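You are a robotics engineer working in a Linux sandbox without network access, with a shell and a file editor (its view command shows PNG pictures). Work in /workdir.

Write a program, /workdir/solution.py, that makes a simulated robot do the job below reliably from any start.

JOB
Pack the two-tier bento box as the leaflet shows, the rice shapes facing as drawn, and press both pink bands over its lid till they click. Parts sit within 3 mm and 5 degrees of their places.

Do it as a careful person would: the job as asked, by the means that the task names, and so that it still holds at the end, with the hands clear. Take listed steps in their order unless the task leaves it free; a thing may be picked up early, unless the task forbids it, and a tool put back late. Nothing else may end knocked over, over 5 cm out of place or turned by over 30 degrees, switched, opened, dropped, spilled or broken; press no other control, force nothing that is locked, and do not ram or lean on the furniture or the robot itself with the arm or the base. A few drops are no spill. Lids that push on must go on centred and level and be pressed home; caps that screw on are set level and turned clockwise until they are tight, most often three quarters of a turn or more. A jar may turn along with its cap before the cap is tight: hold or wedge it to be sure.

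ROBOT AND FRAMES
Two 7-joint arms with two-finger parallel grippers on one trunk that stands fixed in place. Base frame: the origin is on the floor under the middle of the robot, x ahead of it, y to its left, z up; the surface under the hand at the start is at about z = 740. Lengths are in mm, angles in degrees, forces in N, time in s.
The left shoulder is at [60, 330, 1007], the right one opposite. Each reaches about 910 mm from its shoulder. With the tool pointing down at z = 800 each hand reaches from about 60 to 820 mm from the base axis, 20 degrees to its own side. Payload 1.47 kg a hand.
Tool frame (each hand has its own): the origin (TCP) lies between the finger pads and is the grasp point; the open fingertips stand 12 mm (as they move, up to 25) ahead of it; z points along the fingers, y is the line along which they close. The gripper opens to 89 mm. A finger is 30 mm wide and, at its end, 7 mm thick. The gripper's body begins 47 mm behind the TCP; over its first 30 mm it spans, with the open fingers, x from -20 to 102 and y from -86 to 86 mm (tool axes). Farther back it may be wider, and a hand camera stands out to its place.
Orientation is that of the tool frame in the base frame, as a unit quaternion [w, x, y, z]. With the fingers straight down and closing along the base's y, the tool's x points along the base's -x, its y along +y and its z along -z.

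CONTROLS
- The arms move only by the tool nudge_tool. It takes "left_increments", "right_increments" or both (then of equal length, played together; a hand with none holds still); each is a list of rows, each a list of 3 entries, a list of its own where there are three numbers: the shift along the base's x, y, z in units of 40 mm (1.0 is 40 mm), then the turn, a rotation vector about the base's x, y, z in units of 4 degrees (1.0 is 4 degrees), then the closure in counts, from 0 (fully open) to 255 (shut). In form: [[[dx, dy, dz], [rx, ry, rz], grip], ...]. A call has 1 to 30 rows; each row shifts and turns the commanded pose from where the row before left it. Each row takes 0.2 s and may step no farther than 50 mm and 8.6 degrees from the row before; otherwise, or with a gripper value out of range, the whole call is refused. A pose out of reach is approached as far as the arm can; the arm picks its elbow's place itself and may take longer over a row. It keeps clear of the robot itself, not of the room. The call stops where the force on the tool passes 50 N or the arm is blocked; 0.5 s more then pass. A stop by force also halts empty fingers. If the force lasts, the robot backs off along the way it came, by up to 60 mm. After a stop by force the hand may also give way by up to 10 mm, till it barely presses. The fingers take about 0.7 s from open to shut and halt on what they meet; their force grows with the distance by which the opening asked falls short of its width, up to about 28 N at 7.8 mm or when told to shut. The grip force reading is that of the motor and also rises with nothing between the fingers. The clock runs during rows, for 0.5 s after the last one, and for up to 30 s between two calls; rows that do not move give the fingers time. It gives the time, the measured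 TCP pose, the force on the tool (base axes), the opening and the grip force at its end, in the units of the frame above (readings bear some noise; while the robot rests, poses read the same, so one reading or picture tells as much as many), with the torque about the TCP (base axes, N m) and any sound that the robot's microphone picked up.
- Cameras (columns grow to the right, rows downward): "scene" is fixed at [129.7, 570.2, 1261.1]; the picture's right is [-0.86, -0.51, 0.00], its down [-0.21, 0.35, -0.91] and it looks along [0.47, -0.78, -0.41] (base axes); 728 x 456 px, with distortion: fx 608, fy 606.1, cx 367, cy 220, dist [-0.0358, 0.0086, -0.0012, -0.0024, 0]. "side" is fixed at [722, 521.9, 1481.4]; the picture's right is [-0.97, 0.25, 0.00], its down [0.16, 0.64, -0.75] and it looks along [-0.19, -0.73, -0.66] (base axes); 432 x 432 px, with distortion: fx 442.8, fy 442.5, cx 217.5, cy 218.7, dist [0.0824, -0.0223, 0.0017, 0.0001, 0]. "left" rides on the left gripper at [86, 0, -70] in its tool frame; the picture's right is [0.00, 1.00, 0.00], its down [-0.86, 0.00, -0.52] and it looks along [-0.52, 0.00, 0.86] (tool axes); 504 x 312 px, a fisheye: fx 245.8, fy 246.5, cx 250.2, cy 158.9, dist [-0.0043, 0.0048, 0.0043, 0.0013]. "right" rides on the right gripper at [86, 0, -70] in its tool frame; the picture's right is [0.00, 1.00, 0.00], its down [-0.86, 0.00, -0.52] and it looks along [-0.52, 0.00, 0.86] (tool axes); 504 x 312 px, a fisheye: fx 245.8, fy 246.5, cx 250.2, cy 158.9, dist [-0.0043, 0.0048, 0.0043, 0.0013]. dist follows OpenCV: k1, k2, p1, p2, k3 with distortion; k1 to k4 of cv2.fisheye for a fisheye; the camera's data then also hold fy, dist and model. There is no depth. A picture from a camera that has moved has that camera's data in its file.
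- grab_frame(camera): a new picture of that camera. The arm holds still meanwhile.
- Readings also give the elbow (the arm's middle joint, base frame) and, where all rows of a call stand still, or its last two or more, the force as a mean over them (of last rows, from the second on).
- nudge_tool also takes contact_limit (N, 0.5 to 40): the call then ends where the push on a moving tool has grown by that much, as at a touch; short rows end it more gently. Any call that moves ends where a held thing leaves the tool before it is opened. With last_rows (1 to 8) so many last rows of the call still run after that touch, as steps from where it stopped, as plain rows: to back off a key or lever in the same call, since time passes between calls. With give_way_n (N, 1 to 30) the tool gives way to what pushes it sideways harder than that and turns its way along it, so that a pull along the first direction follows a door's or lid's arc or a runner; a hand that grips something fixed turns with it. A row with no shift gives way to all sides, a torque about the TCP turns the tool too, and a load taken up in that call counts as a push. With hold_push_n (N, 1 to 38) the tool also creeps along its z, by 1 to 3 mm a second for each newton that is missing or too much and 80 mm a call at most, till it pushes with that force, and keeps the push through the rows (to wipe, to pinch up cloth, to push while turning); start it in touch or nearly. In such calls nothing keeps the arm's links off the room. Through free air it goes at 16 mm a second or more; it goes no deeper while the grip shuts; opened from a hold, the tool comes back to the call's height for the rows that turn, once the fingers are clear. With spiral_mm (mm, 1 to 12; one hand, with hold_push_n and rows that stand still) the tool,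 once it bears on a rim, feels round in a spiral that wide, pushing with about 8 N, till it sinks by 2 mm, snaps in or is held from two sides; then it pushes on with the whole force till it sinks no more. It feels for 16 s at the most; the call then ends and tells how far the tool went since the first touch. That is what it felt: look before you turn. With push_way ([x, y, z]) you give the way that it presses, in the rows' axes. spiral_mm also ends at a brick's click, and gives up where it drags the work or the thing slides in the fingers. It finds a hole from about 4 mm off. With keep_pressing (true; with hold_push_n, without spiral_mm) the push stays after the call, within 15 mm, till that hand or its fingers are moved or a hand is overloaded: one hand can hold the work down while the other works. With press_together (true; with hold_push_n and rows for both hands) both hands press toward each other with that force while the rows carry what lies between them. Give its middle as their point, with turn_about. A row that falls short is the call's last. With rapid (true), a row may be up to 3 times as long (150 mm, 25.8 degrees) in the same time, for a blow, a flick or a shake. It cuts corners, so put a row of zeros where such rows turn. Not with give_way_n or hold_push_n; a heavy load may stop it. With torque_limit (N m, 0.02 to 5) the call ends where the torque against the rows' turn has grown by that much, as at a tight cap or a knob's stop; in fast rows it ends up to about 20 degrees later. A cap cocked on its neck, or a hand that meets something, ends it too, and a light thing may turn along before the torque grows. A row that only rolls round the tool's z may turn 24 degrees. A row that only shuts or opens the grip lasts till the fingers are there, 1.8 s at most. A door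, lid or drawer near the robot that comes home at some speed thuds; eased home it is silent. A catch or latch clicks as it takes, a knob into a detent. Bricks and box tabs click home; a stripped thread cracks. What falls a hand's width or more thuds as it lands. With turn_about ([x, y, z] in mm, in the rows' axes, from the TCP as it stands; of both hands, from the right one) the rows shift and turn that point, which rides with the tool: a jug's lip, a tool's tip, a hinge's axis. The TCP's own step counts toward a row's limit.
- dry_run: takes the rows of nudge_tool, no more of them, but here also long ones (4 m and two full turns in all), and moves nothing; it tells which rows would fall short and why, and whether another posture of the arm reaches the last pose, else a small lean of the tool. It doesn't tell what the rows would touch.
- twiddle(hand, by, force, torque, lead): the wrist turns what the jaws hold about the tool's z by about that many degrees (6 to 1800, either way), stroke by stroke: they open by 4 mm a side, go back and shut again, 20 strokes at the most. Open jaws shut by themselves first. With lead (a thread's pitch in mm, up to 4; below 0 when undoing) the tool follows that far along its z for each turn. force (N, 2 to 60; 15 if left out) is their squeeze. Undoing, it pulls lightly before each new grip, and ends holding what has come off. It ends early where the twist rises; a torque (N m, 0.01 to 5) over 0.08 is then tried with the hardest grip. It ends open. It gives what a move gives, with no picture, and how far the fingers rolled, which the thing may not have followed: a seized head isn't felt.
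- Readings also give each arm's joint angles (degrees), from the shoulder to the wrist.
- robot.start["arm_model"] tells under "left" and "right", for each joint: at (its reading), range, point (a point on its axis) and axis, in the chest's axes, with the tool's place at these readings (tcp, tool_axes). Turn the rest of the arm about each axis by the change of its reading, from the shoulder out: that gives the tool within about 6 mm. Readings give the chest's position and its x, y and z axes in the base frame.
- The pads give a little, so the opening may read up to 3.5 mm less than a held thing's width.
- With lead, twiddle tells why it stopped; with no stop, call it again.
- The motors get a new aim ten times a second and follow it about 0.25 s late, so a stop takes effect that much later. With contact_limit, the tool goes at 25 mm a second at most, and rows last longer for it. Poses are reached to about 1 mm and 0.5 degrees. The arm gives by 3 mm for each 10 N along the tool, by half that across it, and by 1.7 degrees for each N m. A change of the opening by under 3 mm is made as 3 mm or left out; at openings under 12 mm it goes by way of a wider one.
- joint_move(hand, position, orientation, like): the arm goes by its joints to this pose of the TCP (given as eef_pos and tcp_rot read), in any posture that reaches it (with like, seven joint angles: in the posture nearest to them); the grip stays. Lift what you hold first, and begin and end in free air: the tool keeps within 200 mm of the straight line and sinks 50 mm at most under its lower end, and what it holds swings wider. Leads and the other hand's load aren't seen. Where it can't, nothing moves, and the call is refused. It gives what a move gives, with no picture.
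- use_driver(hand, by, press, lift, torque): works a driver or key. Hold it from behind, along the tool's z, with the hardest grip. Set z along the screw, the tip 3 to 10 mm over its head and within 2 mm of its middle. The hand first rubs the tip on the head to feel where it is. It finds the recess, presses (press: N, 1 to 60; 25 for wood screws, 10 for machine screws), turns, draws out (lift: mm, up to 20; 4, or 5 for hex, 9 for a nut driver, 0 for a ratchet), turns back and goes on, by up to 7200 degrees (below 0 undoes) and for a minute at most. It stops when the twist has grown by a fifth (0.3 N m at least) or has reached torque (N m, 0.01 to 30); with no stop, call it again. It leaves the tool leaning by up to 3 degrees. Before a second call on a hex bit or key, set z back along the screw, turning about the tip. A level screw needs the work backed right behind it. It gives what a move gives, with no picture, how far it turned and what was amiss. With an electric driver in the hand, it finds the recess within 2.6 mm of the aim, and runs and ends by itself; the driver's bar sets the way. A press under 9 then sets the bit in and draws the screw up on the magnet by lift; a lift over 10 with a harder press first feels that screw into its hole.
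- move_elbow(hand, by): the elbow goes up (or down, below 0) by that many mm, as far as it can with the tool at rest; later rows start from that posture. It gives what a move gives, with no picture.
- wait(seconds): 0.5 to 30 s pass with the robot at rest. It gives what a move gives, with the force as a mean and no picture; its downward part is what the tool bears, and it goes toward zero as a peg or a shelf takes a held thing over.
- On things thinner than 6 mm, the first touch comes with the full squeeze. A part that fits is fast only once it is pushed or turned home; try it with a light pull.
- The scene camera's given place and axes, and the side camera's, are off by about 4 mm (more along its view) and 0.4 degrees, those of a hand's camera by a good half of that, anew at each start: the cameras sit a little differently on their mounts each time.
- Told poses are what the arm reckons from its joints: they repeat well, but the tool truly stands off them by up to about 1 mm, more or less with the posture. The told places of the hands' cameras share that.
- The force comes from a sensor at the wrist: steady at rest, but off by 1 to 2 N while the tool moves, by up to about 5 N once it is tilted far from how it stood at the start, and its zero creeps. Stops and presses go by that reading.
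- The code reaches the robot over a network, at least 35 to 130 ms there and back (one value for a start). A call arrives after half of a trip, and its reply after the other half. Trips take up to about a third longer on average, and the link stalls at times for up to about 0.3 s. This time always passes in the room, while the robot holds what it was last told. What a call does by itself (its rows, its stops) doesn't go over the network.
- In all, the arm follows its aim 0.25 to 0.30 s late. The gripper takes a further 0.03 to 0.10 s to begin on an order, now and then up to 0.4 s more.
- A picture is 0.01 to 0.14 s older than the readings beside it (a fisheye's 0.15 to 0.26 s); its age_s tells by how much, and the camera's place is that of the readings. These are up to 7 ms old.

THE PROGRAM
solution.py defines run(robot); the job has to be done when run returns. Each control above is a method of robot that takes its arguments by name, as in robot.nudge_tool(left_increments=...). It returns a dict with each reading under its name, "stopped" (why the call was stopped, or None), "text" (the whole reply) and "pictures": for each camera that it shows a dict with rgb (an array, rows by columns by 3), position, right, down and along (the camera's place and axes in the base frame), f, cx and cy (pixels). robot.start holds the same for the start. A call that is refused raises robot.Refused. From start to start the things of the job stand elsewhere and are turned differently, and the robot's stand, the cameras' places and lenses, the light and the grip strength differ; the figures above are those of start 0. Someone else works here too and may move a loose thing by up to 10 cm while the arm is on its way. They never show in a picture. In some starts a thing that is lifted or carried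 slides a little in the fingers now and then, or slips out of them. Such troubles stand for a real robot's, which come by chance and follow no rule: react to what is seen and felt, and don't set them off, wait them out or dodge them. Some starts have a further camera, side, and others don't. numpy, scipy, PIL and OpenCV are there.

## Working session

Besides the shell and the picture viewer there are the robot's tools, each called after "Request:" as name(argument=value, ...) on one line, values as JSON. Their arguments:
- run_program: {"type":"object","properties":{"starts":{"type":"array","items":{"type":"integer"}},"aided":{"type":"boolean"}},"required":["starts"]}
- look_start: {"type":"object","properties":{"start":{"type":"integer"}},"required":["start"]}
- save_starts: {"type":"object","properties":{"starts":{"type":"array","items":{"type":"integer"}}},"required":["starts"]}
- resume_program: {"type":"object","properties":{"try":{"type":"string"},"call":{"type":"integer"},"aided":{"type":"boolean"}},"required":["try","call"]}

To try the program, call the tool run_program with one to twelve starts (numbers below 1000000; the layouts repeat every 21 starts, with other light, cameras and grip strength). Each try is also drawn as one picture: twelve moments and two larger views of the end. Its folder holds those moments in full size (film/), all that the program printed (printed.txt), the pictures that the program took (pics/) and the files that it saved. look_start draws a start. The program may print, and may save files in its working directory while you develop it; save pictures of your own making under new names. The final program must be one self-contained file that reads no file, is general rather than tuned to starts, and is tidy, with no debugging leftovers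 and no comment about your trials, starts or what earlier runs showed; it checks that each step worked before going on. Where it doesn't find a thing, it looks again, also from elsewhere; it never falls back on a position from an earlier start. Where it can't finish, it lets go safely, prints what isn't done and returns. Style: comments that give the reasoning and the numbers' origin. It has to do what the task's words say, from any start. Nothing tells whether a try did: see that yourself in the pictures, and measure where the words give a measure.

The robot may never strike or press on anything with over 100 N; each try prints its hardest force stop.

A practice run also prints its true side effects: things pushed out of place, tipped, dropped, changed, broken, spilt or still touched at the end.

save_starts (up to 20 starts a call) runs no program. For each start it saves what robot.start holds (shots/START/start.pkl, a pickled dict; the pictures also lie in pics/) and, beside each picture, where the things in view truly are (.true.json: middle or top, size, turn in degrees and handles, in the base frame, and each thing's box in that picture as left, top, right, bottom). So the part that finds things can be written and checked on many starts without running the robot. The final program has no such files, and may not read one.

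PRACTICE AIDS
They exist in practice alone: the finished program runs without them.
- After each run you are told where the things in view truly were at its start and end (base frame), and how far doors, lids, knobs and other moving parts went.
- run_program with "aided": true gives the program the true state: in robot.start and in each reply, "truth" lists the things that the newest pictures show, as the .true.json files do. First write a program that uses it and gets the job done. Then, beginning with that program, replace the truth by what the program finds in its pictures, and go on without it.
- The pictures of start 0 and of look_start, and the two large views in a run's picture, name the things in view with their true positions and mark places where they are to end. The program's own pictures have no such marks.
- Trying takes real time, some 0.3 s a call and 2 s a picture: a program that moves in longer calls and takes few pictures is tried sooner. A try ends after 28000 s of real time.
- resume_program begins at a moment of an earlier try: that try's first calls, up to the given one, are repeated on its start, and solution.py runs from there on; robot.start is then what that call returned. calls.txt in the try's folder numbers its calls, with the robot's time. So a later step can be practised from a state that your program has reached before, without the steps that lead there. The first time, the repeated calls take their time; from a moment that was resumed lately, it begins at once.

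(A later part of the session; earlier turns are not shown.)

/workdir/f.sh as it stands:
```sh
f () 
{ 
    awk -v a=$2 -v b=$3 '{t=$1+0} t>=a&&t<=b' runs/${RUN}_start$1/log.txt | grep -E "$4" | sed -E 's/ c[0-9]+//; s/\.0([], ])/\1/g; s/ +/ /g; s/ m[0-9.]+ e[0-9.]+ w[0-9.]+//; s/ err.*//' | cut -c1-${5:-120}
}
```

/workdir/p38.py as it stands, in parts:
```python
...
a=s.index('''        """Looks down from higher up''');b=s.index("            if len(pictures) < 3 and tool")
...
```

Request:
run_program(starts=[147,148,149,150,151,152,153,154,155,161,165,166], aided=true)

```text
start 147: the program ran to its end; ended at 1481 s after 1086 calls; force stops 0; side effects: none; picture: runs/074_start147/film.png
truly, at the start (base frame, mm): bento box middle [670.0, -225.0, 763.0], turned -90.0 degrees; upper bento tier middle [762.0, 23.0, 766.0], turned 99.0 degrees; bento lid middle [794.0, -211.0, 760.0], turned -90.0 degrees; green divider middle [504.0, 0.0, 764.0], turned -82.0 degrees; green divider middle [509.0, -39.0, 764.0], turned -82.0 degrees; green divider middle [515.0, -79.0, 764.0], turned -82.0 degrees; green divider middle [520.0, -119.0, 764.0], turned -82.0 degrees; heart onigiri middle [647.0, -405.0, 762.0], turned 13.0 degrees; heart onigiri middle [379.0, -505.0, 753.0], turned -75.0 degrees; triangle onigiri middle [527.0, -314.0, 753.0], turned -70.0 degrees; orange food cup middle [371.0, -341.0, 750.0], turned 97.0 degrees; omelette roll middle [649.0, -483.0, 762.0], turned -76.0 degrees; orange food cup middle [752.0, -361.0, 759.0], turned -114.0 degrees; omelette roll middle [536.0, -462.0, 762.0], turned -120.0 degrees; cherry tomato middle [447.0, -453.0, 752.0], turned -81.0 degrees; meatball middle [743.0, -566.0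, 752.0], turned -60.0 degrees
truly, at the end (base frame, mm): bento box middle [340.0, -35.0, 762.0], turned -90.0 degrees; upper bento tier middle [340.0, -34.0, 804.0], turned 90.0 degrees; bento lid middle [794.0, -211.0, 760.0], turned -90.0 degrees; green divider middle [340.0, -7.0, 760.0], turned -90.0 degrees; green divider middle [340.0, -63.0, 760.0], turned -90.0 degrees; green divider middle [340.0, -6.0, 805.0], turned -90.0 degrees; green divider middle [340.0, -62.0, 805.0], turned -90.0 degrees; heart onigiri middle [339.0, -92.0, 757.0], turned -90.0 degrees; heart onigiri middle [340.0, 22.0, 757.0], turned -91.0 degrees; triangle onigiri middle [344.0, -35.0, 757.0], turned -91.0 degrees; orange food cup middle [362.0, 23.0, 799.0], turned 7.0 degrees; omelette roll middle [318.0, -35.0, 802.0], turned -47.0 degrees; orange food cup middle [318.0, 23.0, 799.0], turned 141.0 degrees; omelette roll middle [361.0, -34.0, 802.0], turned -58.0 degrees; cherry tomato middle [318.0, 23.0, 805.0], turned -50.0 degrees; meatball middle [362.0, 22.0, 805.0], turned -46.0 degrees
Giving up: no hand can take the fish cake.
Not packed: fish cake, pot, lid, band, band.
end 1482s calls 1086 pics 199 real 1326

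start 148: the program ran to its end; ended at 1539 s after 1088 calls; force stops 0; side effects: none; picture: runs/074_start148/film.png
truly, at the start (base frame, mm): bento box middle [672.0, -107.0, 763.0], turned -90.0 degrees; upper bento tier middle [717.0, 97.0, 766.0], turned 75.0 degrees; bento lid middle [800.0, -125.0, 760.0], turned -92.0 degrees; green divider middle [564.0, 146.0, 764.0], turned -116.0 degrees; green divider middle [547.0, 110.0, 764.0], turned -116.0 degrees; green divider middle [529.0, 74.0, 764.0], turned -116.0 degrees; green divider middle [512.0, 38.0, 764.0], turned -116.0 degrees; heart onigiri middle [590.0, -464.0, 753.0], turned 21.0 degrees; heart onigiri middle [510.0, -378.0, 762.0], turned 105.0 degrees; triangle onigiri middle [444.0, -244.0, 753.0], turned 119.0 degrees; orange food cup middle [422.0, -427.0, 750.0], turned -60.0 degrees; omelette roll middle [842.0, -436.0, 758.0], turned 139.0 degrees; orange food cup middle [419.0, -340.0, 750.0], turned 128.0 degrees; omelette roll middle [616.0, -391.0, 762.0], turned 129.0 degrees; cherry tomato middle [658.0, -246.0, 752.0], turned 40.0 degrees; meatball middle [757.0, -228.0, 752.0], turned 136.0 degrees
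truly, at the end (base frame, mm): bento box middle [321.0, -34.0, 762.0], turned -91.0 degrees; upper bento tier middle [322.0, -34.0, 804.0], turned 89.0 degrees; bento lid middle [322.0, -33.0, 843.0], turned 89.0 degrees; green divider middle [321.0, -62.0, 805.0], turned -91.0 degrees; green divider middle [323.0, -5.0, 805.0], turned -91.0 degrees; green divider middle [322.0, -62.0, 760.0], turned -91.0 degrees; green divider middle [322.0, -6.0, 760.0], turned -91.0 degrees; heart onigiri middle [320.0, -91.0, 757.0], turned -92.0 degrees; heart onigiri middle [322.0, 23.0, 757.0], turned -90.0 degrees; triangle onigiri middle [326.0, -34.0, 757.0], turned -91.0 degrees; orange food cup middle [301.0, 23.0, 799.0], turned -152.0 degrees; omelette roll middle [300.0, -34.0, 802.0], turned -102.0 degrees; orange food cup middle [344.0, 22.0, 799.0], turned -31.0 degrees; omelette roll middle [343.0, -34.0, 802.0], turned 100.0 degrees; cherry tomato middle [300.0, 24.0, 805.0], turned 69.0 degrees; meatball middle [343.0, 22.0, 805.0], turned -136.0 degrees
Packed, and both bands clicked. No part measures over 1.3 mm or 0.7 degrees off.
end 1539s calls 1088 pics 148 real 1340

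start 149: the program ran to its end; ended at 1560 s after 1100 calls; force stops 0; side effects: none; picture: runs/074_start149/film.png
truly, at the start (base frame, mm): bento box middle [669.0, -218.0, 763.0], turned -88.0 degrees; upper bento tier middle [766.0, 22.0, 766.0], turned 104.0 degrees; bento lid middle [800.0, -225.0, 760.0], turned -92.0 degrees; green divider middle [621.0, 39.0, 764.0], turned -84.0 degrees; green divider middle [625.0, -1.0, 764.0], turned -84.0 degrees; green divider middle [629.0, -41.0, 764.0], turned -84.0 degrees; green divider middle [633.0, -80.0, 764.0], turned -84.0 degrees; heart onigiri middle [538.0, -438.0, 762.0], turned 136.0 degrees; heart onigiri middle [574.0, -527.0, 762.0], turned 35.0 degrees; triangle onigiri middle [826.0, -516.0, 762.0], turned 81.0 degrees; orange food cup middle [547.0, -114.0, 750.0], turned -12.0 degrees; omelette roll middle [610.0, -421.0, 762.0], turned -57.0 degrees; orange food cup middle [654.0, -524.0, 759.0], turned -17.0 degrees; omelette roll middle [691.0, -422.0, 762.0], turned -5.0 degrees; cherry tomato middle [405.0, -381.0, 752.0], turned 85.0 degrees; meatball middle [837.0, -342.0, 753.0], turned -27.0 degrees
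truly, at the end (base frame, mm): bento box middle [340.0, -38.0, 762.0], turned -90.0 degrees; upper bento tier middle [340.0, -38.0, 804.0], turned 90.0 degrees; bento lid middle [340.0, -37.0, 843.0], turned 90.0 degrees; green divider middle [340.0, -9.0, 805.0], turned -90.0 degrees; green divider middle [340.0, -10.0, 760.0], turned 90.0 degrees; green divider middle [340.0, -67.0, 760.0], turned 90.0 degrees; green divider middle [341.0, -66.0, 805.0], turned 90.0 degrees; heart onigiri middle [340.0, 19.0, 757.0], turned -90.0 degrees; heart onigiri middle [339.0, -95.0, 757.0], turned -90.0 degrees; triangle onigiri middle [338.0, -35.0, 757.0], turned 29.0 degrees; orange food cup middle [362.0, 19.0, 799.0], turned -161.0 degrees; omelette roll middle [362.0, -38.0, 802.0], turned 3.0 degrees; orange food cup middle [320.0, 19.0, 799.0], turned -123.0 degrees; omelette roll middle [319.0, -38.0, 802.0], turned 11.0 degrees; cherry tomato middle [319.0, 20.0, 805.0], turned -169.0 degrees; meatball middle [362.0, 18.0, 806.0], turned 92.0 degrees
Packed, and both bands clicked. No part measures over 1.3 mm or 0.6 degrees off.
end 1560s calls 1100 pics 153 real 1382

start 150: the program ran to its end; ended at 1816 s after 1271 calls; force stops 0; side effects: none; picture: runs/074_start150/film.png
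truly, at the start (base frame, mm): bento box middle [676.0, -135.0, 763.0], turned -87.0 degrees; upper bento tier middle [780.0, 110.0, 766.0], turned 76.0 degrees; bento lid middle [801.0, -112.0, 760.0], turned -91.0 degrees; green divider middle [638.0, 138.0, 764.0], turned -93.0 degrees; green divider middle [636.0, 98.0, 764.0], turned -93.0 degrees; green divider middle [634.0, 59.0, 764.0], turned -93.0 degrees; green divider middle [631.0, 19.0, 764.0], turned -93.0 degrees; heart onigiri middle [540.0, 45.0, 753.0], turned 98.0 degrees; heart onigiri middle [541.0, -456.0, 757.0], turned 68.0 degrees; triangle onigiri middle [726.0, -407.0, 762.0], turned -72.0 degrees; orange food cup middle [821.0, -276.0, 759.0], turned 4.0 degrees; omelette roll middle [904.0, -427.0, 753.0], turned -92.0 degrees; orange food cup middle [456.0, -238.0, 750.0], turned -133.0 degrees; omelette roll middle [639.0, -435.0, 762.0], turned 21.0 degrees; cherry tomato middle [458.0, -423.0, 752.0], turned -133.0 degrees; meatball middle [389.0, -328.0, 752.0], turned 121.0 degrees
truly, at the end (base frame, mm): bento box middle [340.0, -36.0, 762.0], turned -90.0 degrees; upper bento tier middle [340.0, -36.0, 804.0], turned 89.0 degrees; bento lid middle [340.0, -36.0, 843.0], turned -91.0 degrees; green divider middle [340.0, -65.0, 805.0], turned -91.0 degrees; green divider middle [340.0, -7.0, 805.0], turned -91.0 degrees; green divider middle [340.0, -65.0, 760.0], turned -90.0 degrees; green divider middle [340.0, -8.0, 760.0], turned -90.0 degrees; heart onigiri middle [340.0, 21.0, 757.0], turned -90.0 degrees; heart onigiri middle [339.0, -94.0, 757.0], turned -91.0 degrees; triangle onigiri middle [338.0, -32.0, 757.0], turned 29.0 degrees; orange food cup middle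 [319.0, 22.0, 799.0], turned -145.0 degrees; omelette roll middle [319.0, -36.0, 802.0], turned 11.0 degrees; orange food cup middle [362.0, 20.0, 799.0], turned 3.0 degrees; omelette roll middle [362.0, -37.0, 802.0], turned 107.0 degrees; cherry tomato middle [320.0, 20.0, 805.0], turned -118.0 degrees; meatball middle [362.0, 20.0, 805.0], turned 164.0 degrees
Packed, and both bands clicked. No part measures over 1.3 mm or 0.9 degrees off.
end 1816s calls 1271 pics 172 real 1553

start 151: the program ran to its end; ended at 1397 s after 1004 calls; force stops 0; side effects: none; picture: runs/074_start151/film.png
truly, at the start (base frame, mm): bento box middle [670.0, -125.0, 763.0], turned -90.0 degrees; upper bento tier middle [733.0, 114.0, 766.0], turned -91.0 degrees; bento lid middle [792.0, -111.0, 760.0], turned -91.0 degrees; green divider middle [565.0, 169.0, 764.0], turned -67.0 degrees; green divider middle [581.0, 133.0, 764.0], turned -67.0 degrees; green divider middle [597.0, 96.0, 764.0], turned -67.0 degrees; green divider middle [613.0, 59.0, 764.0], turned -67.0 degrees; heart onigiri middle [801.0, -251.0, 760.0], turned 27.0 degrees; heart onigiri middle [551.0, -350.0, 762.0], turned -94.0 degrees; triangle onigiri middle [813.0, -343.0, 762.0], turned 8.0 degrees; orange food cup middle [556.0, -217.0, 750.0], turned 173.0 degrees; omelette roll middle [433.0, -355.0, 753.0], turned -23.0 degrees; orange food cup middle [711.0, -289.0, 759.0], turned -90.0 degrees; omelette roll middle [697.0, -411.0, 762.0], turned -19.0 degrees; cherry tomato middle [624.0, -358.0, 761.0], turned -173.0 degrees; meatball middle [422.0, -205.0, 752.0], turned 44.0 degrees
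truly, at the end (base frame, mm): bento box middle [342.0, -38.0, 762.0], turned -90.0 degrees; upper bento tier middle [342.0, -38.0, 804.0], turned -90.0 degrees; bento lid middle [342.0, -37.0, 843.0], turned -90.0 degrees; green divider middle [342.0, -66.0, 805.0], turned -90.0 degrees; green divider middle [342.0, -9.0, 805.0], turned -90.0 degrees; green divider middle [342.0, -66.0, 760.0], turned -90.0 degrees; green divider middle [342.0, -9.0, 760.0], turned -90.0 degrees; heart onigiri middle [341.0, -95.0, 757.0], turned -90.0 degrees; heart onigiri middle [341.0, 19.0, 757.0], turned -90.0 degrees; triangle onigiri middle [345.0, -37.0, 757.0], turned -90.0 degrees; orange food cup middle [362.0, 20.0, 799.0], turned -82.0 degrees; omelette roll middle [363.0, -39.0, 802.0], turned 143.0 degrees; orange food cup middle [321.0, 20.0, 799.0], turned 120.0 degrees; omelette roll middle [321.0, -38.0, 802.0], turned -5.0 degrees; cherry tomato middle [321.0, 19.0, 805.0], turned -160.0 degrees; meatball middle [364.0, 19.0, 805.0], turned 118.0 degrees
Packed, and both bands clicked. No part measures over 1.6 mm or 0.6 degrees off.
end 1397s calls 1004 pics 141 real 1228

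start 152: the program ran to its end; ended at 2090 s after 1464 calls; force stops 0; side effects: none; picture: runs/074_start152/film.png
truly, at the start (base frame, mm): bento box middle [675.0, -132.0, 763.0], turned -90.0 degrees; upper bento tier middle [717.0, 110.0, 766.0], turned -86.0 degrees; bento lid middle [804.0, -152.0, 760.0], turned -91.0 degrees; green divider middle [544.0, 124.0, 764.0], turned -83.0 degrees; green divider middle [549.0, 84.0, 764.0], turned -83.0 degrees; green divider middle [553.0, 44.0, 764.0], turned -83.0 degrees; green divider middle [558.0, 4.0, 764.0], turned -83.0 degrees; heart onigiri middle [756.0, -293.0, 762.0], turned 137.0 degrees; heart onigiri middle [852.0, -403.0, 758.0], turned 10.0 degrees; triangle onigiri middle [546.0, -319.0, 762.0], turned -131.0 degrees; orange food cup middle [412.0, -428.0, 750.0], turned -124.0 degrees; omelette roll middle [557.0, -436.0, 762.0], turned -178.0 degrees; orange food cup middle [716.0, -434.0, 759.0], turned -144.0 degrees; omelette roll middle [631.0, -448.0, 759.0], turned -172.0 degrees; cherry tomato middle [793.0, -409.0, 761.0], turned -48.0 degrees; meatball middle [368.0, -280.0, 752.0], turned -90.0 degrees
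truly, at the end (base frame, mm): bento box middle [322.0, -50.0, 762.0], turned -90.0 degrees; upper bento tier middle [323.0, -50.0, 804.0], turned -90.0 degrees; bento lid middle [322.0, -50.0, 843.0], turned 91.0 degrees; green divider middle [323.0, -78.0, 805.0], turned -90.0 degrees; green divider middle [323.0, -21.0, 805.0], turned -90.0 degrees; green divider middle [323.0, -78.0, 760.0], turned -90.0 degrees; green divider middle [323.0, -21.0, 760.0], turned -90.0 degrees; heart onigiri middle [322.0, 7.0, 757.0], turned -90.0 degrees; heart onigiri middle [322.0, -107.0, 757.0], turned -90.0 degrees; triangle onigiri middle [327.0, -50.0, 757.0], turned -90.0 degrees; orange food cup middle [346.0, 7.0, 799.0], turned 161.0 degrees; omelette roll middle [344.0, -50.0, 802.0], turned 169.0 degrees; orange food cup middle [301.0, 7.0, 799.0], turned 98.0 degrees; omelette roll middle [300.0, -50.0, 802.0], turned -144.0 degrees; cherry tomato middle [301.0, 7.0, 805.0], turned -122.0 degrees; meatball middle [345.0, 8.0, 806.0], turned 178.0 degrees
Packed, and both bands clicked. No part measures over 2.1 mm or 0.7 degrees off.
end 2090s calls 1464 pics 215 real 1768

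start 153: the program ran to its end; ended at 1669 s after 1164 calls; force stops 0; side effects: none; picture: runs/074_start153/film.png
truly, at the start (base frame, mm): bento box middle [667.0, -130.0, 763.0], turned -92.0 degrees; upper bento tier middle [771.0, 99.0, 766.0], turned -105.0 degrees; bento lid middle [800.0, -125.0, 760.0], turned -92.0 degrees; green divider middle [579.0, 146.0, 764.0], turned -60.0 degrees; green divider middle [599.0, 111.0, 764.0], turned -60.0 degrees; green divider middle [619.0, 77.0, 764.0], turned -60.0 degrees; green divider middle [640.0, 42.0, 764.0], turned -60.0 degrees; heart onigiri middle [732.0, -265.0, 762.0], turned 75.0 degrees; heart onigiri middle [501.0, -36.0, 753.0], turned -156.0 degrees; triangle onigiri middle [385.0, -340.0, 753.0], turned 18.0 degrees; orange food cup middle [455.0, -381.0, 750.0], turned -47.0 degrees; omelette roll middle [687.0, -415.0, 762.0], turned 96.0 degrees; orange food cup middle [621.0, -263.0, 759.0], turned -133.0 degrees; omelette roll middle [577.0, -389.0, 762.0], turned -60.0 degrees; cherry tomato middle [592.0, -468.0, 752.0], turned 47.0 degrees; meatball middle [884.0, -387.0, 752.0], turned -175.0 degrees
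truly, at the end (base frame, mm): bento box middle [342.0, -41.0, 762.0], turned -90.0 degrees; upper bento tier middle [342.0, -41.0, 804.0], turned -91.0 degrees; bento lid middle [342.0, -41.0, 843.0], turned -90.0 degrees; green divider middle [342.0, -69.0, 760.0], turned -90.0 degrees; green divider middle [342.0, -13.0, 760.0], turned -90.0 degrees; green divider middle [342.0, -12.0, 805.0], turned -91.0 degrees; green divider middle [342.0, -69.0, 805.0], turned -91.0 degrees; heart onigiri middle [340.0, -97.0, 757.0], turned -90.0 degrees; heart onigiri middle [342.0, 16.0, 757.0], turned -90.0 degrees; triangle onigiri middle [345.0, -41.0, 757.0], turned -91.0 degrees; orange food cup middle [321.0, 15.0, 799.0], turned -154.0 degrees; omelette roll middle [320.0, -41.0, 802.0], turned 110.0 degrees; orange food cup middle [363.0, 18.0, 799.0], turned 18.0 degrees; omelette roll middle [363.0, -41.0, 802.0], turned -59.0 degrees; cherry tomato middle [321.0, 17.0, 805.0], turned 135.0 degrees; meatball middle [363.0, 16.0, 805.0], turned -115.0 degrees
Packed, and both bands clicked. No part measures over 1.9 mm or 0.8 degrees off.
end 1669s calls 1164 pics 164 real 1453

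start 154: the program ran to its end; ended at 1437 s after 1031 calls; force stops 0; side effects: none; picture: runs/074_start154/film.png
truly, at the start (base frame, mm): bento box middle [673.0, -122.0, 763.0], turned -90.0 degrees; upper bento tier middle [799.0, 117.0, 766.0], turned -92.0 degrees; bento lid middle [804.0, -128.0, 760.0], turned -89.0 degrees; green divider middle [539.0, 154.0, 764.0], turned -94.0 degrees; green divider middle [536.0, 114.0, 764.0], turned -94.0 degrees; green divider middle [533.0, 74.0, 764.0], turned -94.0 degrees; green divider middle [530.0, 34.0, 764.0], turned -94.0 degrees; heart onigiri middle [566.0, -246.0, 759.0], turned 12.0 degrees; heart onigiri middle [523.0, -448.0, 760.0], turned -132.0 degrees; triangle onigiri middle [458.0, -279.0, 753.0], turned -94.0 degrees; orange food cup middle [495.0, -150.0, 750.0], turned -86.0 degrees; omelette roll middle [569.0, -363.0, 762.0], turned 5.0 degrees; orange food cup middle [882.0, -394.0, 750.0], turned -158.0 degrees; omelette roll middle [710.0, -273.0, 762.0], turned 97.0 degrees; cherry tomato middle [669.0, -465.0, 752.0], turned 64.0 degrees; meatball middle [532.0, -313.0, 761.0], turned 160.0 degrees
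truly, at the end (base frame, mm): bento box middle [341.0, -52.0, 762.0], turned -91.0 degrees; upper bento tier middle [341.0, -52.0, 804.0], turned -91.0 degrees; bento lid middle [341.0, -52.0, 843.0], turned -91.0 degrees; green divider middle [341.0, -81.0, 805.0], turned -91.0 degrees; green divider middle [342.0, -23.0, 805.0], turned -91.0 degrees; green divider middle [340.0, -81.0, 760.0], turned -91.0 degrees; green divider middle [341.0, -25.0, 760.0], turned -91.0 degrees; heart onigiri middle [342.0, 4.0, 757.0], turned -91.0 degrees; heart onigiri middle [339.0, -110.0, 757.0], turned -91.0 degrees; triangle onigiri middle [339.0, -49.0, 757.0], turned 28.0 degrees; orange food cup middle [363.0, 5.0, 799.0], turned 2.0 degrees; omelette roll middle [362.0, -53.0, 802.0], turned 49.0 degrees; orange food cup middle [321.0, 5.0, 799.0], turned 21.0 degrees; omelette roll middle [320.0, -52.0, 802.0], turned 65.0 degrees; cherry tomato middle [321.0, 5.0, 805.0], turned 64.0 degrees; meatball middle [363.0, 4.0, 805.0], turned 113.0 degrees
Packed, and both bands clicked. No part measures over 1.4 mm or 0.7 degrees off.
end 1437s calls 1031 pics 145 real 1253

start 155: the program ran to its end; ended at 2459 s after 1747 calls; force stops 0; side effects: none; picture: runs/074_start155/film.png
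truly, at the start (base frame, mm): bento box middle [670.0, -125.0, 763.0], turned -90.0 degrees; upper bento tier middle [459.0, 60.0, 766.0], turned -60.0 degrees; bento lid middle [794.0, -114.0, 760.0], turned -92.0 degrees; green divider middle [676.0, 124.0, 764.0], turned -109.0 degrees; green divider middle [663.0, 86.0, 764.0], turned -109.0 degrees; green divider middle [651.0, 48.0, 764.0], turned -109.0 degrees; green divider middle [638.0, 10.0, 764.0], turned -109.0 degrees; heart onigiri middle [804.0, -348.0, 762.0], turned 99.0 degrees; heart onigiri middle [575.0, -244.0, 758.0], turned 88.0 degrees; triangle onigiri middle [363.0, -193.0, 753.0], turned 114.0 degrees; orange food cup middle [446.0, -462.0, 750.0], turned -22.0 degrees; omelette roll middle [606.0, -414.0, 762.0], turned 0.0 degrees; orange food cup middle [650.0, -247.0, 755.0], turned 16.0 degrees; omelette roll middle [429.0, -274.0, 753.0], turned 28.0 degrees; cherry tomato middle [743.0, -468.0, 752.0], turned 58.0 degrees; meatball middle [671.0, -394.0, 761.0], turned -16.0 degrees
truly, at the end (base frame, mm): bento box middle [297.0, -36.0, 762.0], turned -90.0 degrees; upper bento tier middle [297.0, -36.0, 804.0], turned -90.0 degrees; bento lid middle [297.0, -36.0, 843.0], turned 90.0 degrees; green divider middle [297.0, -65.0, 805.0], turned -90.0 degrees; green divider middle [297.0, -7.0, 805.0], turned -90.0 degrees; green divider middle [297.0, -65.0, 760.0], turned -90.0 degrees; green divider middle [298.0, -8.0, 760.0], turned -90.0 degrees; heart onigiri middle [298.0, -94.0, 757.0], turned -90.0 degrees; heart onigiri middle [297.0, 20.0, 757.0], turned -91.0 degrees; triangle onigiri middle [296.0, -34.0, 757.0], turned 30.0 degrees; omelette roll middle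 [275.0, -37.0, 802.0], turned 77.0 degrees; orange food cup middle [319.0, 22.0, 799.0], turned 79.0 degrees; omelette roll middle [318.0, -36.0, 802.0], turned 87.0 degrees; cherry tomato middle [275.0, 21.0, 805.0], turned 88.0 degrees; meatball middle [319.0, 20.0, 805.0], turned 29.0 degrees; fish cake middle [276.0, -93.0, 799.0], turned 29.0 degrees
Packed, and both bands clicked. No part measures over 1.8 mm or 0.8 degrees off.
end 2459s calls 1747 pics 294 real 2046

start 161: the program ran to its end; ended at 1436 s after 1027 calls; force stops 0; side effects: none; picture: runs/074_start161/film.png
truly, at the start (base frame, mm): bento box middle [674.0, -228.0, 763.0], turned -90.0 degrees; upper bento tier middle [766.0, 6.0, 766.0], turned 100.0 degrees; bento lid middle [798.0, -209.0, 760.0], turned -89.0 degrees; green divider middle [556.0, 33.0, 764.0], turned -54.0 degrees; green divider middle [580.0, 1.0, 764.0], turned -54.0 degrees; green divider middle [604.0, -32.0, 764.0], turned -54.0 degrees; green divider middle [627.0, -64.0, 764.0], turned -54.0 degrees; heart onigiri middle [414.0, -328.0, 753.0], turned 126.0 degrees; heart onigiri middle [484.0, -492.0, 756.0], turned -128.0 degrees; triangle onigiri middle [535.0, -414.0, 762.0], turned 65.0 degrees; orange food cup middle [629.0, -389.0, 759.0], turned -90.0 degrees; omelette roll middle [655.0, -469.0, 762.0], turned 42.0 degrees; orange food cup middle [720.0, -351.0, 756.0], turned 125.0 degrees; omelette roll middle [718.0, -497.0, 762.0], turned 87.0 degrees; cherry tomato middle [837.0, -542.0, 752.0], turned -150.0 degrees; meatball middle [728.0, -570.0, 752.0], turned 50.0 degrees
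truly, at the end (base frame, mm): bento box middle [339.0, -36.0, 762.0], turned -90.0 degrees; upper bento tier middle [339.0, -36.0, 804.0], turned 90.0 degrees; bento lid middle [339.0, -36.0, 843.0], turned 90.0 degrees; green divider middle [339.0, -8.0, 760.0], turned -90.0 degrees; green divider middle [339.0, -64.0, 760.0], turned -90.0 degrees; green divider middle [340.0, -7.0, 805.0], turned -90.0 degrees; green divider middle [340.0, -64.0, 806.0], turned -90.0 degrees; heart onigiri middle [339.0, 21.0, 757.0], turned -90.0 degrees; heart onigiri middle [339.0, -93.0, 757.0], turned -91.0 degrees; triangle onigiri middle [337.0, -39.0, 757.0], turned 149.0 degrees; orange food cup middle [361.0, 21.0, 799.0], turned 136.0 degrees; omelette roll middle [361.0, -35.0, 802.0], turned 100.0 degrees; orange food cup middle [319.0, 21.0, 799.0], turned -103.0 degrees; omelette roll middle [318.0, -35.0, 802.0], turned 130.0 degrees; cherry tomato middle [320.0, 21.0, 805.0], turned 134.0 degrees; meatball middle [362.0, 20.0, 805.0], turned 17.0 degrees
Packed, and both bands clicked. No part measures over 1.7 mm or 1.0 degrees off.
end 1436s calls 1027 pics 140 real 1252

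start 165: the program ran to its end; ended at 1493 s after 1061 calls; force stops 0; side effects: none; picture: runs/074_start165/film.png
truly, at the start (base frame, mm): bento box middle [670.0, -125.0, 763.0], turned -90.0 degrees; upper bento tier middle [739.0, 129.0, 766.0], turned -88.0 degrees; bento lid middle [795.0, -120.0, 760.0], turned -93.0 degrees; green divider middle [576.0, 122.0, 764.0], turned -71.0 degrees; green divider middle [589.0, 84.0, 764.0], turned -71.0 degrees; green divider middle [601.0, 46.0, 764.0], turned -71.0 degrees; green divider middle [614.0, 8.0, 764.0], turned -71.0 degrees; heart onigiri middle [808.0, -285.0, 762.0], turned -10.0 degrees; heart onigiri middle [412.0, -267.0, 753.0], turned -146.0 degrees; triangle onigiri middle [551.0, -350.0, 762.0], turned -85.0 degrees; orange food cup middle [724.0, -278.0, 759.0], turned -39.0 degrees; omelette roll middle [445.0, -184.0, 753.0], turned 148.0 degrees; orange food cup middle [803.0, -425.0, 759.0], turned 95.0 degrees; omelette roll middle [929.0, -380.0, 753.0], turned -167.0 degrees; cherry tomato middle [599.0, -452.0, 752.0], turned 45.0 degrees; meatball middle [672.0, -337.0, 761.0], turned 9.0 degrees
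truly, at the end (base frame, mm): bento box middle [342.0, -35.0, 762.0], turned -90.0 degrees; upper bento tier middle [342.0, -34.0, 804.0], turned -90.0 degrees; bento lid middle [342.0, -34.0, 843.0], turned -89.0 degrees; green divider middle [343.0, -63.0, 805.0], turned -89.0 degrees; green divider middle [343.0, -63.0, 760.0], turned -90.0 degrees; green divider middle [342.0, -7.0, 760.0], turned -90.0 degrees; green divider middle [343.0, -6.0, 805.0], turned -90.0 degrees; heart onigiri middle [342.0, -92.0, 757.0], turned -90.0 degrees; heart onigiri middle [342.0, 23.0, 757.0], turned -90.0 degrees; triangle onigiri middle [341.0, -33.0, 757.0], turned 31.0 degrees; orange food cup middle [364.0, 24.0, 799.0], turned -174.0 degrees; omelette roll middle [364.0, -34.0, 802.0], turned 147.0 degrees; orange food cup middle [320.0, 23.0, 799.0], turned -23.0 degrees; meatball middle [364.0, 23.0, 805.0], turned -18.0 degrees; fish cake middle [322.0, -91.0, 799.0], turned 104.0 degrees; sauce pot middle [363.0, -91.0, 803.0], turned 149.0 degrees
Packed, and both bands clicked. No part measures over 1.3 mm or 1.2 degrees off.
end 1493s calls 1061 pics 144 real 1291

start 166: the program ran to its end; ended at 2450 s after 1644 calls; force stops 0; side effects: none; picture: runs/074_start166/film.png
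truly, at the start (base frame, mm): bento box middle [670.0, -125.0, 763.0], turned -90.0 degrees; upper bento tier middle [768.0, 92.0, 766.0], turned -84.0 degrees; bento lid middle [800.0, -125.0, 760.0], turned -92.0 degrees; green divider middle [624.0, 165.0, 764.0], turned -83.0 degrees; green divider middle [629.0, 126.0, 764.0], turned -83.0 degrees; green divider middle [634.0, 86.0, 764.0], turned -83.0 degrees; green divider middle [639.0, 46.0, 764.0], turned -83.0 degrees; heart onigiri middle [422.0, -16.0, 753.0], turned 63.0 degrees; heart onigiri middle [504.0, -215.0, 753.0], turned 113.0 degrees; triangle onigiri middle [563.0, -21.0, 753.0], turned -92.0 degrees; orange food cup middle [408.0, -178.0, 750.0], turned 111.0 degrees; omelette roll middle [684.0, -287.0, 762.0], turned -122.0 degrees; orange food cup middle [469.0, -293.0, 750.0], turned 66.0 degrees; omelette roll middle [676.0, -463.0, 753.0], turned 102.0 degrees; cherry tomato middle [383.0, -364.0, 752.0], turned 52.0 degrees; meatball middle [857.0, -427.0, 752.0], turned -50.0 degrees
truly, at the end (base frame, mm): bento box middle [299.0, 102.0, 762.0], turned -91.0 degrees; upper bento tier middle [299.0, 102.0, 804.0], turned 88.0 degrees; bento lid middle [299.0, 102.0, 843.0], turned -92.0 degrees; green divider middle [299.0, 73.0, 760.0], turned -91.0 degrees; green divider middle [300.0, 130.0, 760.0], turned -91.0 degrees; green divider middle [301.0, 130.0, 805.0], turned -92.0 degrees; green divider middle [299.0, 75.0, 805.0], turned -92.0 degrees; heart onigiri middle [301.0, 159.0, 757.0], turned -91.0 degrees; heart onigiri middle [298.0, 44.0, 757.0], turned -92.0 degrees; triangle onigiri middle [298.0, 98.0, 757.0], turned 149.0 degrees; orange food cup middle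 [322.0, 159.0, 799.0], turned -26.0 degrees; omelette roll middle [321.0, 102.0, 802.0], turned -170.0 degrees; orange food cup middle [279.0, 159.0, 799.0], turned -71.0 degrees; omelette roll middle [278.0, 104.0, 802.0], turned 119.0 degrees; cherry tomato middle [280.0, 159.0, 805.0], turned -55.0 degrees; meatball middle [322.0, 157.0, 805.0], turned 46.0 degrees
Packed, and both bands clicked. No part measures over 1.6 mm or 0.4 degrees off.
end 2450s calls 1644 pics 254 real 2250
```

```bash
cd /workdir; OMP_NUM_THREADS=1 python sm.py 074 700
```

```text
## 147 1470s worst 486.9 lid BAD ['lid 486.9 y0 t0'] own:
   1061:fish cake has moved; 1100:no hand can take fish cakex13
## 148 1533s worst 1.6 tomato BAD [] own: fish0.6 pot1.3 band1.1 band0.9
   637:cup does not go inx2
## 149 1554s worst 1.5 cup BAD [] own: fish0.6 pot0.7 band1.2 band1.3
   880:meatball has slipped out
## 150 1811s worst 1.8 tomato BAD [] own: fish1.3 pot0.8 band0.5 band0.9
   253:heart has moved; 714:divider has slipped out; 928:FEEL divider True; 1573:DRAG pot; 1700:FEEL lid True
## 151 1391s worst 1.8 cup BAD [] own: fish0.7 pot1.1 band0.3 band0.3
   
## 152 2084s worst 1.5 roll BAD [] own: fish0.4 pot1.4 band0.3 band0.5
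   100:box has moved; 538:tier has slipped out; 691:FEEL divider True; 909:meatball has slipped out; 946:jaws missed meatball; 960:meatball is not in its place; 1349:tomato has slipped out; 1619:roll has slipped out; 1664:REVERSED roll False [4.609000205993652]
## 153 1663s worst 2.2 onigiri BAD [] own: fish1.3 pot0.9 band0. band0.2
   1235:DRAG pot; 1435:band has slipped out; 1508:jaws missed band
## 154 1431s worst 1.4 onigiri BAD [] own: fish1.4 pot1.2 band0.9 band0.7
   1209:jaws missed lid; 1318:FEEL lid True
## 155 2453s worst 1.9 onigiri BAD [] own: fish0.7 pot0.3 band0.8 band1.1
   482:tier has slipped out; 1418:band has slipped out; 1516:jaws missed bandx2; 1658:band has moved; 1749:jaws missed band; 1812:band has movedx2; 2042:jaws missed bandx2; 2160:band has moved
## 161 1435s worst 2.5 tomato BAD [] own: fish0.5 pot1.1 band0.4 band1.7
   
## 165 1486s worst 1.9 onigiri BAD [] own: fish0.6 pot1.2 band0.9 band0.5
   213:divider has slipped out; 300:FEEL divider True; 498:tier has slipped out
## 166 2448s worst 1.7 roll BAD [] own: fish1. pot1.4 band0.2 band0.
   368:heart has slipped out; 430:REVERSED heart True [0.5460000038146973, 0.5590000152587891, 0.5199999809265137, 1.2910000085830688, 1.1729999780654907, 0.8920000195503235]; 478:heart has slipped out; 544:REVERSED heart False [1.8049999475479126, 1.6710000038146973, 0.6340000033378601, 1.1749999523162842, 1.1480000019073486, 1.0870000123977661]; 555:heart has moved; 626:REVERSED heart True [0.5350000262260437, 0.546999990940094, 0.5920000076293945, 1.2120000123977661, 1.1430000066757202, 1.0740000009536743]; 716:REVERSED heart False []; 823:REVERSED heart False [1.4129999876022339, 1.4019999504089355, 1.434999942779541, 1.2200000286102295, 1.2890000343322754, 1.1660000085830688]; 1038:FEEL di
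```

```bash
cd /workdir; RUN=074; . ./f.sh; f 147 1040 1200 "." 150 | head -24; f 155 1400 2330 "band|take|hover|grip|release" 130 | grep -v "==" | head -48; grep -h PRESS runs/074_*/log.txt | awk '{print $5}' | sort | uniq -c
```

```text
1042s p107 locate fish cake 899.2,-483.5,740 y0 t0 m0.81 
1042s p107 ASIDE fish cake
1042s p107 take right 886.1,-483.5,775.6 y-180 t45 [46. 33.8 31. 41. ]
1061s p108 SETBACK the fish cake has moved
1063s p108 == fish cake (57, -21, 10)
1100s p115 locate fish cake 972.5,-539.4,740 y0 t0 m0.72 
1100s p115 ASIDE fish cake
1100s p115 ROOM fish cake
1100s p115 SETBACK no hand can take the fish cake
1108s p115 == fish cake (57, -21, 10)
1134s p122 locate fish cake 972.8,-539.4,740 y-0 t0 m0.75 
1134s p122 ASIDE fish cake
1134s p122 ROOM fish cake
1134s p122 SETBACK no hand can take the fish cake
1142s p122 == fish cake (57, -21, 10)
1168s p129 locate fish cake 972.7,-539,740 y-0 t0 m0.72 
1168s p129 ASIDE fish cake
1168s p129 ROOM fish cake
1168s p129 SETBACK no hand can take the fish cake
1176s p129 == fish cake (57, -21, 10)
1192s p136 locate fish cake 972.5,-539.4,740 y-0 t0 m0.76 
1192s p136 ASIDE fish cake
1192s p136 ROOM fish cake
1192s p136 SETBACK no hand can take the fish cake
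1402s p149 hover 525.5,-90.5,739.6 y103.4 t0 
1404s p149 grip 22 28.1 [ 0. 0.3 -1.3]
1418s p149 SETBACK the band has slipped out
1503s p163 locate band 541.4,-3.4,740 y-74.8 t0 m0.28 
1503s p163 take right 541.4,-3.4,860 y-164.8 t0 [40 22 0 28]
1512s p164 hover 541.2,-3.8,740.2 y-74.1 t0 
1516s p164 SETBACK the jaws missed the band
1572s p173 locate band 541.5,-4,740.2 y-73.8 t0 m0.06 
1572s p173 take left 541.5,-4,860.2 y-163.8 t0 [40 22 0 28]
1586s p174 hover 540.8,-3.3,740.4 y-73.9 t0 
1589s p174 SETBACK the jaws missed the band
1653s p185 locate band 541.2,-2.9,740.4 y-73.8 t0 m0.04 
1653s p185 take left 541.2,-2.9,860.4 y-163.8 t0 [40 22 0 28]
1658s p186 SETBACK the band has moved
1731s p197 locate band 568.6,5.1,740 y133.7 t0 m0.08 
1731s p197 take right 568.6,5.1,860 y-136.3 t0 [40 22 0 28]
1746s p198 hover 568.8,4.3,740.4 y133.4 t0 
1749s p198 SETBACK the jaws missed the band
1808s p207 locate band 569.2,4.2,740.4 y133.3 t0 m0.05 
1808s p207 take right 569.2,4.2,860.4 y-136.7 t0 [40 22 0 28]
1812s p208 SETBACK the band has moved
1954s p235 locate band 562.4,-17.3,745.2 y-61.4 t4.8 m0.06 
1954s p235 take left 553.6,-22.2,864.8 y-151.4 t4.8 [40 22 0 28]
1967s p236 SETBACK the band has moved
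2031s p245 locate band 507.1,-46.8,740 y65.3 t0 m0.35 
2031s p245 take right 507.1,-46.8,860 y155.3 t0 [40 22 0 28]
2039s p246 hover 506.4,-46.2,740.2 y64.6 t0 
2042s p246 SETBACK the jaws missed the band
2081s p253 locate band 506.6,-46.2,740.2 y64.5 t0 m0.30 
2081s p253 take left 506.6,-46.2,860.2 y154.5 t0 [40 22 0 28]
2094s p254 hover 505.6,-45.4,740.3 y64.6 t0 
2098s p254 SETBACK the jaws missed the band
2155s p263 locate band 505.9,-45.3,740.3 y64.7 t0 m0.05 
2155s p263 take left 505.9,-45.3,860.4 y154.7 t0 [40 22 0 28]
2160s p264 SETBACK the band has moved
2218s p273 locate band 448,-145.1,751 y63.6 t90 m0.63 
2218s p273 ASIDE band
2218s p273 take left 524.5,-105.5,774.6 y63.6 t33 [24 4 0 16]
2234s p274 hover 447.8,-145.1,751 y63.6 t90 
2236s p274 grip 4.3 25.8 [-0.7 0.7 -0.9]
2257s p274 release 380,-280.4,740.2 y-135 t0.4 [-0.9 1.2 1.1] 25.6
2280s p276 locate band 380.2,-280.7,740 y-135.1 t0 m0.66 
2280s p276 take right 380.2,-280.7,860 y134.9 t0 [40 22 0 28]
2286s p277 hover 380.6,-281.3,739.7 y-135.1 t0 
2288s p277 grip 22 27.7 [-0.1 -0.2 -0.3]
2322s p278 release 299.4,19.9,747.3 y-90.2 t0.5 [ 0.3 -2.3 -0.5] 27.6
2328s p279 RESULT band [0.8 0. ] 0.8,0,0 y-0 t0 
     22 True
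```

```bash
cd /workdir; OMP_NUM_THREADS=1 python rv.py 074_147 1.3 3 108 113 115; cp v/a.png v/b.png; OMP_NUM_THREADS=1 python rv.py 074_155 1.3 3 162 163 164; python -c "
import cv2,numpy as np
cv2.imwrite('v/a.png',np.vstack([cv2.imread('v/b.png'),cv2.imread('v/a.png')]))"; sed -n 1,84p src/e_arm.py; sed -n '/def posture/,/def route/p' src/e_arm.py | head -90
```

```text
# ----------------------------------------------------------------------------------------- arms
# Links and joint ranges as robot.start['arm_model'] gives them. The left arm counts every other
# joint the other way round. The ranges keep 10 degrees in hand for corrections. The shoulder is
# not turned backward, toward the trunk, and the wrist is not bent backward, since joint_move will
# not take a load through the straight wrist.

SHOULDER = {'left': np.array([60., 330, 1007]), 'right': np.array([60., -330, 1007])}
SENSE = {'left': np.array([-1., 1, -1, 1, -1, 1, -1]), 'right': np.ones(7)}
UPPER_ARM, FOREARM, WRIST = np.array([52.5, 0, 293]), np.array([-77.5, 0, 342.5]), np.array([-76, 0, 246.8])
LOWEST = np.array([-100, -106, -165, 7, -165, 3, -165])
HIGHEST = np.array([100, 108, 165, 171, 165, 168, 165])
HALF_TURN = np.diag([-1., -1, 1])
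# Balls of these radii cover the arm as the other hand's camera shows it. Six lie along the forearm,
# which bulges outward toward the wrist. Three cover the elbow's housing, which stands out by 108 mm;
# their centres are in the forearm's frame. The last three are the hand's, in the tool frame.
RADII = np.array([80, 80, 80, 72, 68, 68, 58, 58, 58, 70, 85, 70])
BULGES = (0, 0, 8, 16, 24, 24)
HOUSING_BALLS = np.array([(0, -70, 0), (-39, -70, 35), (-77.5, -70, 70)])
HAND_BALLS = np.array([(0, 0, -170), (30, 0, -90), (0, 0, -30)])
# A resting hand is out of the other's way and clear of everything.
REST = {'left': shift(320, 380, 1000) @ turn(z=270) @ DOWN, 'right': shift(320, -300, 1000) @ turn(z=270) @ DOWN}


def round_z(angles):
    c, s, o = np.cos(angles), np.sin(angles), np.zeros_like(angles)
    return np.stack([c, -s, o, s, c, o, o, o, o + 1], -1).reshape(-1, 3, 3)


def round_y(angles):
    c, s, o = np.cos(angles), np.sin(angles), np.zeros_like(angles)
    return np.stack([c, o, s, o, o + 1, o, -s, o, c], -1).reshape(-1, 3, 3)


def forward(side, joints):
    """For rows of joint angles: the tool's poses, and the centres of balls that cover the arm."""
    q = np.radians(np.atleast_2d(joints) * SENSE[side]).T
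    upper = round_z(q[0]) @ round_y(q[1]) @ round_z(q[2])
    fore = upper @ round_y(q[3])
    flange = fore @ round_z(q[4]) @ round_y(q[5])
    outward = -SENSE[side][0] * flange[:, :, 1]
    elbow = SHOULDER[side] + upper @ UPPER_ARM
    wrist = elbow + fore @ FOREARM
    tools = np.tile(np.eye(4), (len(wrist), 1, 1))
    tools[:, :3, :3], tools[:, :3, 3] = flange @ round_z(q[6]) @ HALF_TURN, wrist + flange @ WRIST
    balls = [elbow + (wrist - elbow) * k / 5 + bulge * outward for k, bulge in enumerate(BULGES)]
    balls += [elbow + fore @ centre for centre in HOUSING_BALLS * (1, SENSE[side][0], 1)]
    return tools, np.stack(balls + [tools[:, :3] @ (*centre, 1) for centre in HAND_BALLS], 1)


def postures(side, tool):
    """Joint angles that reach a pose, and how awkward each set is. With the last joint chosen,
    the wrist's place is known and the other six follow in closed form."""
    q7 = np.radians(np.tile(np.arange(-165, 165.1, 1.5), 2))
    flange = tool[:3, :3] @ HALF_TURN @ round_z(-q7)
    reach = tool[:3, 3] - flange @ WRIST - SHOULDER[side]
    a, b = np.linalg.norm(UPPER_ARM), np.linalg.norm(FOREARM)
    bend = ((reach ** 2).sum(1) - a * a - b * b) / (2 * a * b)
    q4 = np.arctan2(*UPPER_ARM[::2]) - np.arctan2(*FOREARM[::2]) + np.arccos(np.clip(bend, -1, 1))
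    in_fore, in_flange = round_y(-q4) @ UPPER_ARM + FOREARM, np.einsum('nji,nj->ni', flange, reach)
    pitch = in_fore[:, 2] / np.hypot(in_flange[:, 0], in_flange[:, 2])
    q6 = np.arctan2(-in_flange[:, 0], in_flange[:, 2])
    q6 += np.repeat([1, -1], len(q7) // 2) * np.arccos(np.clip(pitch, -1, 1))
    rolled = flange @ round_y(-q6)
    across = np.einsum('nji,nj->ni', rolled, reach) * np.sign(in_fore[:, :1])
    q5 = np.arctan2(-across[:, 1], across[:, 0])
    upper = rolled @ round_z(-q5) @ round_y(-q4)
    ahead = np.where((upper[:, :2, 2] * reach[:, :2]).sum(1) >= 0, 1, -1)
    q1, q3 = np.arctan2(*(ahead * upper[:, 1::-1, 2].T)), np.arctan2(ahead * upper[:, 2, 1], -ahead * upper[:, 2, 0])
    joints = np.degrees([q1, ahead * np.arccos(np.clip(upper[:, 2, 2], -1, 1)), q3, q4, q5, q6, q7]).T
    joints[:, 5] = wrap(joints[:, 5] - 45) + 45
    spare = np.minimum(joints - LOWEST, HIGHEST - joints).min(1)
    # Left to itself the arm carries its elbow high over the line from shoulder to wrist. A
    # nearly straight arm is soft and slow to follow.
    elbow = upper @ UPPER_ARM
    level = unit(np.cross(reach, UP))
    aside, over = np.abs((elbow * level).sum(1)), (elbow * unit(np.cross(level, reach))).sum(1)
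    awkward = (aside + .5 * (298 - elbow[:, 2]) + 4 * np.maximum(20 - spare, 0) + 1500 * np.maximum(bend - .8, 0))
    good = (np.abs(bend) < .97) & (np.abs(pitch) < 1.0005) & (spare >= 0) & (over > .6 * aside)
    return joints[good] * SENSE[side], awkward[good] / 100


# Counts of the gripper and the openings that they give.
def postures(side, tool):
    """Joint angles that reach a pose, and how awkward each set is. With the last joint chosen,
    the wrist's place is known and the other six follow in closed form."""
    q7 = np.radians(np.tile(np.arange(-165, 165.1, 1.5), 2))
    flange = tool[:3, :3] @ HALF_TURN @ round_z(-q7)
    reach = tool[:3, 3] - flange @ WRIST - SHOULDER[side]
    a, b = np.linalg.norm(UPPER_ARM), np.linalg.norm(FOREARM)
    bend = ((reach ** 2).sum(1) - a * a - b * b) / (2 * a * b)
    q4 = np.arctan2(*UPPER_ARM[::2]) - np.arctan2(*FOREARM[::2]) + np.arccos(np.clip(bend, -1, 1))
    in_fore, in_flange = round_y(-q4) @ UPPER_ARM + FOREARM, np.einsum('nji,nj->ni', flange, reach)
    pitch = in_fore[:, 2] / np.hypot(in_flange[:, 0], in_flange[:, 2])
    q6 = np.arctan2(-in_flange[:, 0], in_flange[:, 2])
    q6 += np.repeat([1, -1], len(q7) // 2) * np.arccos(np.clip(pitch, -1, 1))
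    rolled = flange @ round_y(-q6)
    across = np.einsum('nji,nj->ni', rolled, reach) * np.sign(in_fore[:, :1])
    q5 = np.arctan2(-across[:, 1], across[:, 0])
    upper = rolled @ round_z(-q5) @ round_y(-q4)
    ahead = np.where((upper[:, :2, 2] * reach[:, :2]).sum(1) >= 0, 1, -1)
    q1, q3 = np.arctan2(*(ahead * upper[:, 1::-1, 2].T)), np.arctan2(ahead * upper[:, 2, 1], -ahead * upper[:, 2, 0])
    joints = np.degrees([q1, ahead * np.arccos(np.clip(upper[:, 2, 2], -1, 1)), q3, q4, q5, q6, q7]).T
    joints[:, 5] = wrap(joints[:, 5] - 45) + 45
    spare = np.minimum(joints - LOWEST, HIGHEST - joints).min(1)
    # Left to itself the arm carries its elbow high over the line from shoulder to wrist. A
    # nearly straight arm is soft and slow to follow.
    elbow = upper @ UPPER_ARM
    level = unit(np.cross(reach, UP))
    aside, over = np.abs((elbow * level).sum(1)), (elbow * unit(np.cross(level, reach))).sum(1)
    awkward = (aside + .5 * (298 - elbow[:, 2]) + 4 * np.maximum(20 - spare, 0) + 1500 * np.maximum(bend - .8, 0))
    good = (np.abs(bend) < .97) & (np.abs(pitch) < 1.0005) & (spare >= 0) & (over > .6 * aside)
    return joints[good] * SENSE[side], awkward[good] / 100


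# Counts of the gripper and the openings that they give.
COUNTS = ((252, 0), (230, 7.9), (200, 18.7), (170, 30), (150, 36.7), (130, 43.9), (100, 54), (50, 72), (0, 88.8))
OPEN = 88.8
# Free travel keeps this far from everything.
MARGIN = 14.0
# Lengths of rows. What slips out flies on at the hand's speed, so a load only goes 60 mm a second.
BRISK, LADEN = 25.0, 12.0
# A load stays 100 mm behind the table's front edge where it can, so that it would not roll off.
FRONT = 320.0


def backed_off(tool, by):
    """The tool drawn back as steeply as it can without its pads touching what is between them."""
    return shift(*by * unit(UP - tool[:3, 1] * tool[2, 1])) @ tool


class Hand:
    def __init__(self, side, robot, world):
        self.side, self.robot, self.world = side, robot, world
        self.other = None
        self.read(robot.start)
        # The pose and the grip that the arm was last told.
        self.aim, self.grip = self.tool, 0
        self.mount, self.white = MOUNT, np.ones(3)
        # The thing in the jaws, its pose in the tool frame, and the opening at which it was gripped.
        self.load = self.held = self.gripped = None
        # Whether it is held from within, and whether a catch was heard since it was gripped.
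        self.spreads = self.clicked = False
        self.lens = robot.start['pictures'][side]
        # Postures to which joint_move found no way.
        self.refused = np.zeros((0, 7))
        self.settle()

    def read(self, reply):
        w, *xyz = reply[f'{self.side}_tcp_rot']
        self.tool = shift(*reply[f'{self.side}_eef_pos'])
        self.tool[:3, :3] = Rotation.from_quat([*xyz, w]).as_matrix()
        self.joints = np.array(reply[f'{self.side}_joint angles'], float)
        self.opening, self.squeeze = reply[f'{self.side}_grip_width'], reply[f'{self.side}_grasp_force']
        self.force = np.array(reply[f'{self.side}_wrist_force'], float)

    def call(self, control, **arguments):
        try:
            reply = getattr(self.robot, control)(**arguments)
        except self.robot.Refused as refusal:
            raise Setback(f'{control} was refused: {refusal}') from refusal
        self.read(reply)
        self.other.read(reply)
        self.clicked |= any(sound in str(reply.get('heard')) for sound in ('snap', 'click'))
        if self.load:
            self.load.pose = self.tool @ self.held
            if 'left the tool' in (reply['stopped'] or ''):
                self.load.traces.insert(0, self.load.pose)
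        return reply

    def nudge(self, steps, **options):
        """Plays (shift, rotation vector) pairs as rows. Returns why it stopped short, if it did."""
        rows = [[(way / 40).tolist(), (spin / 4).tolist(), self.grip] for way, spin in steps]
```

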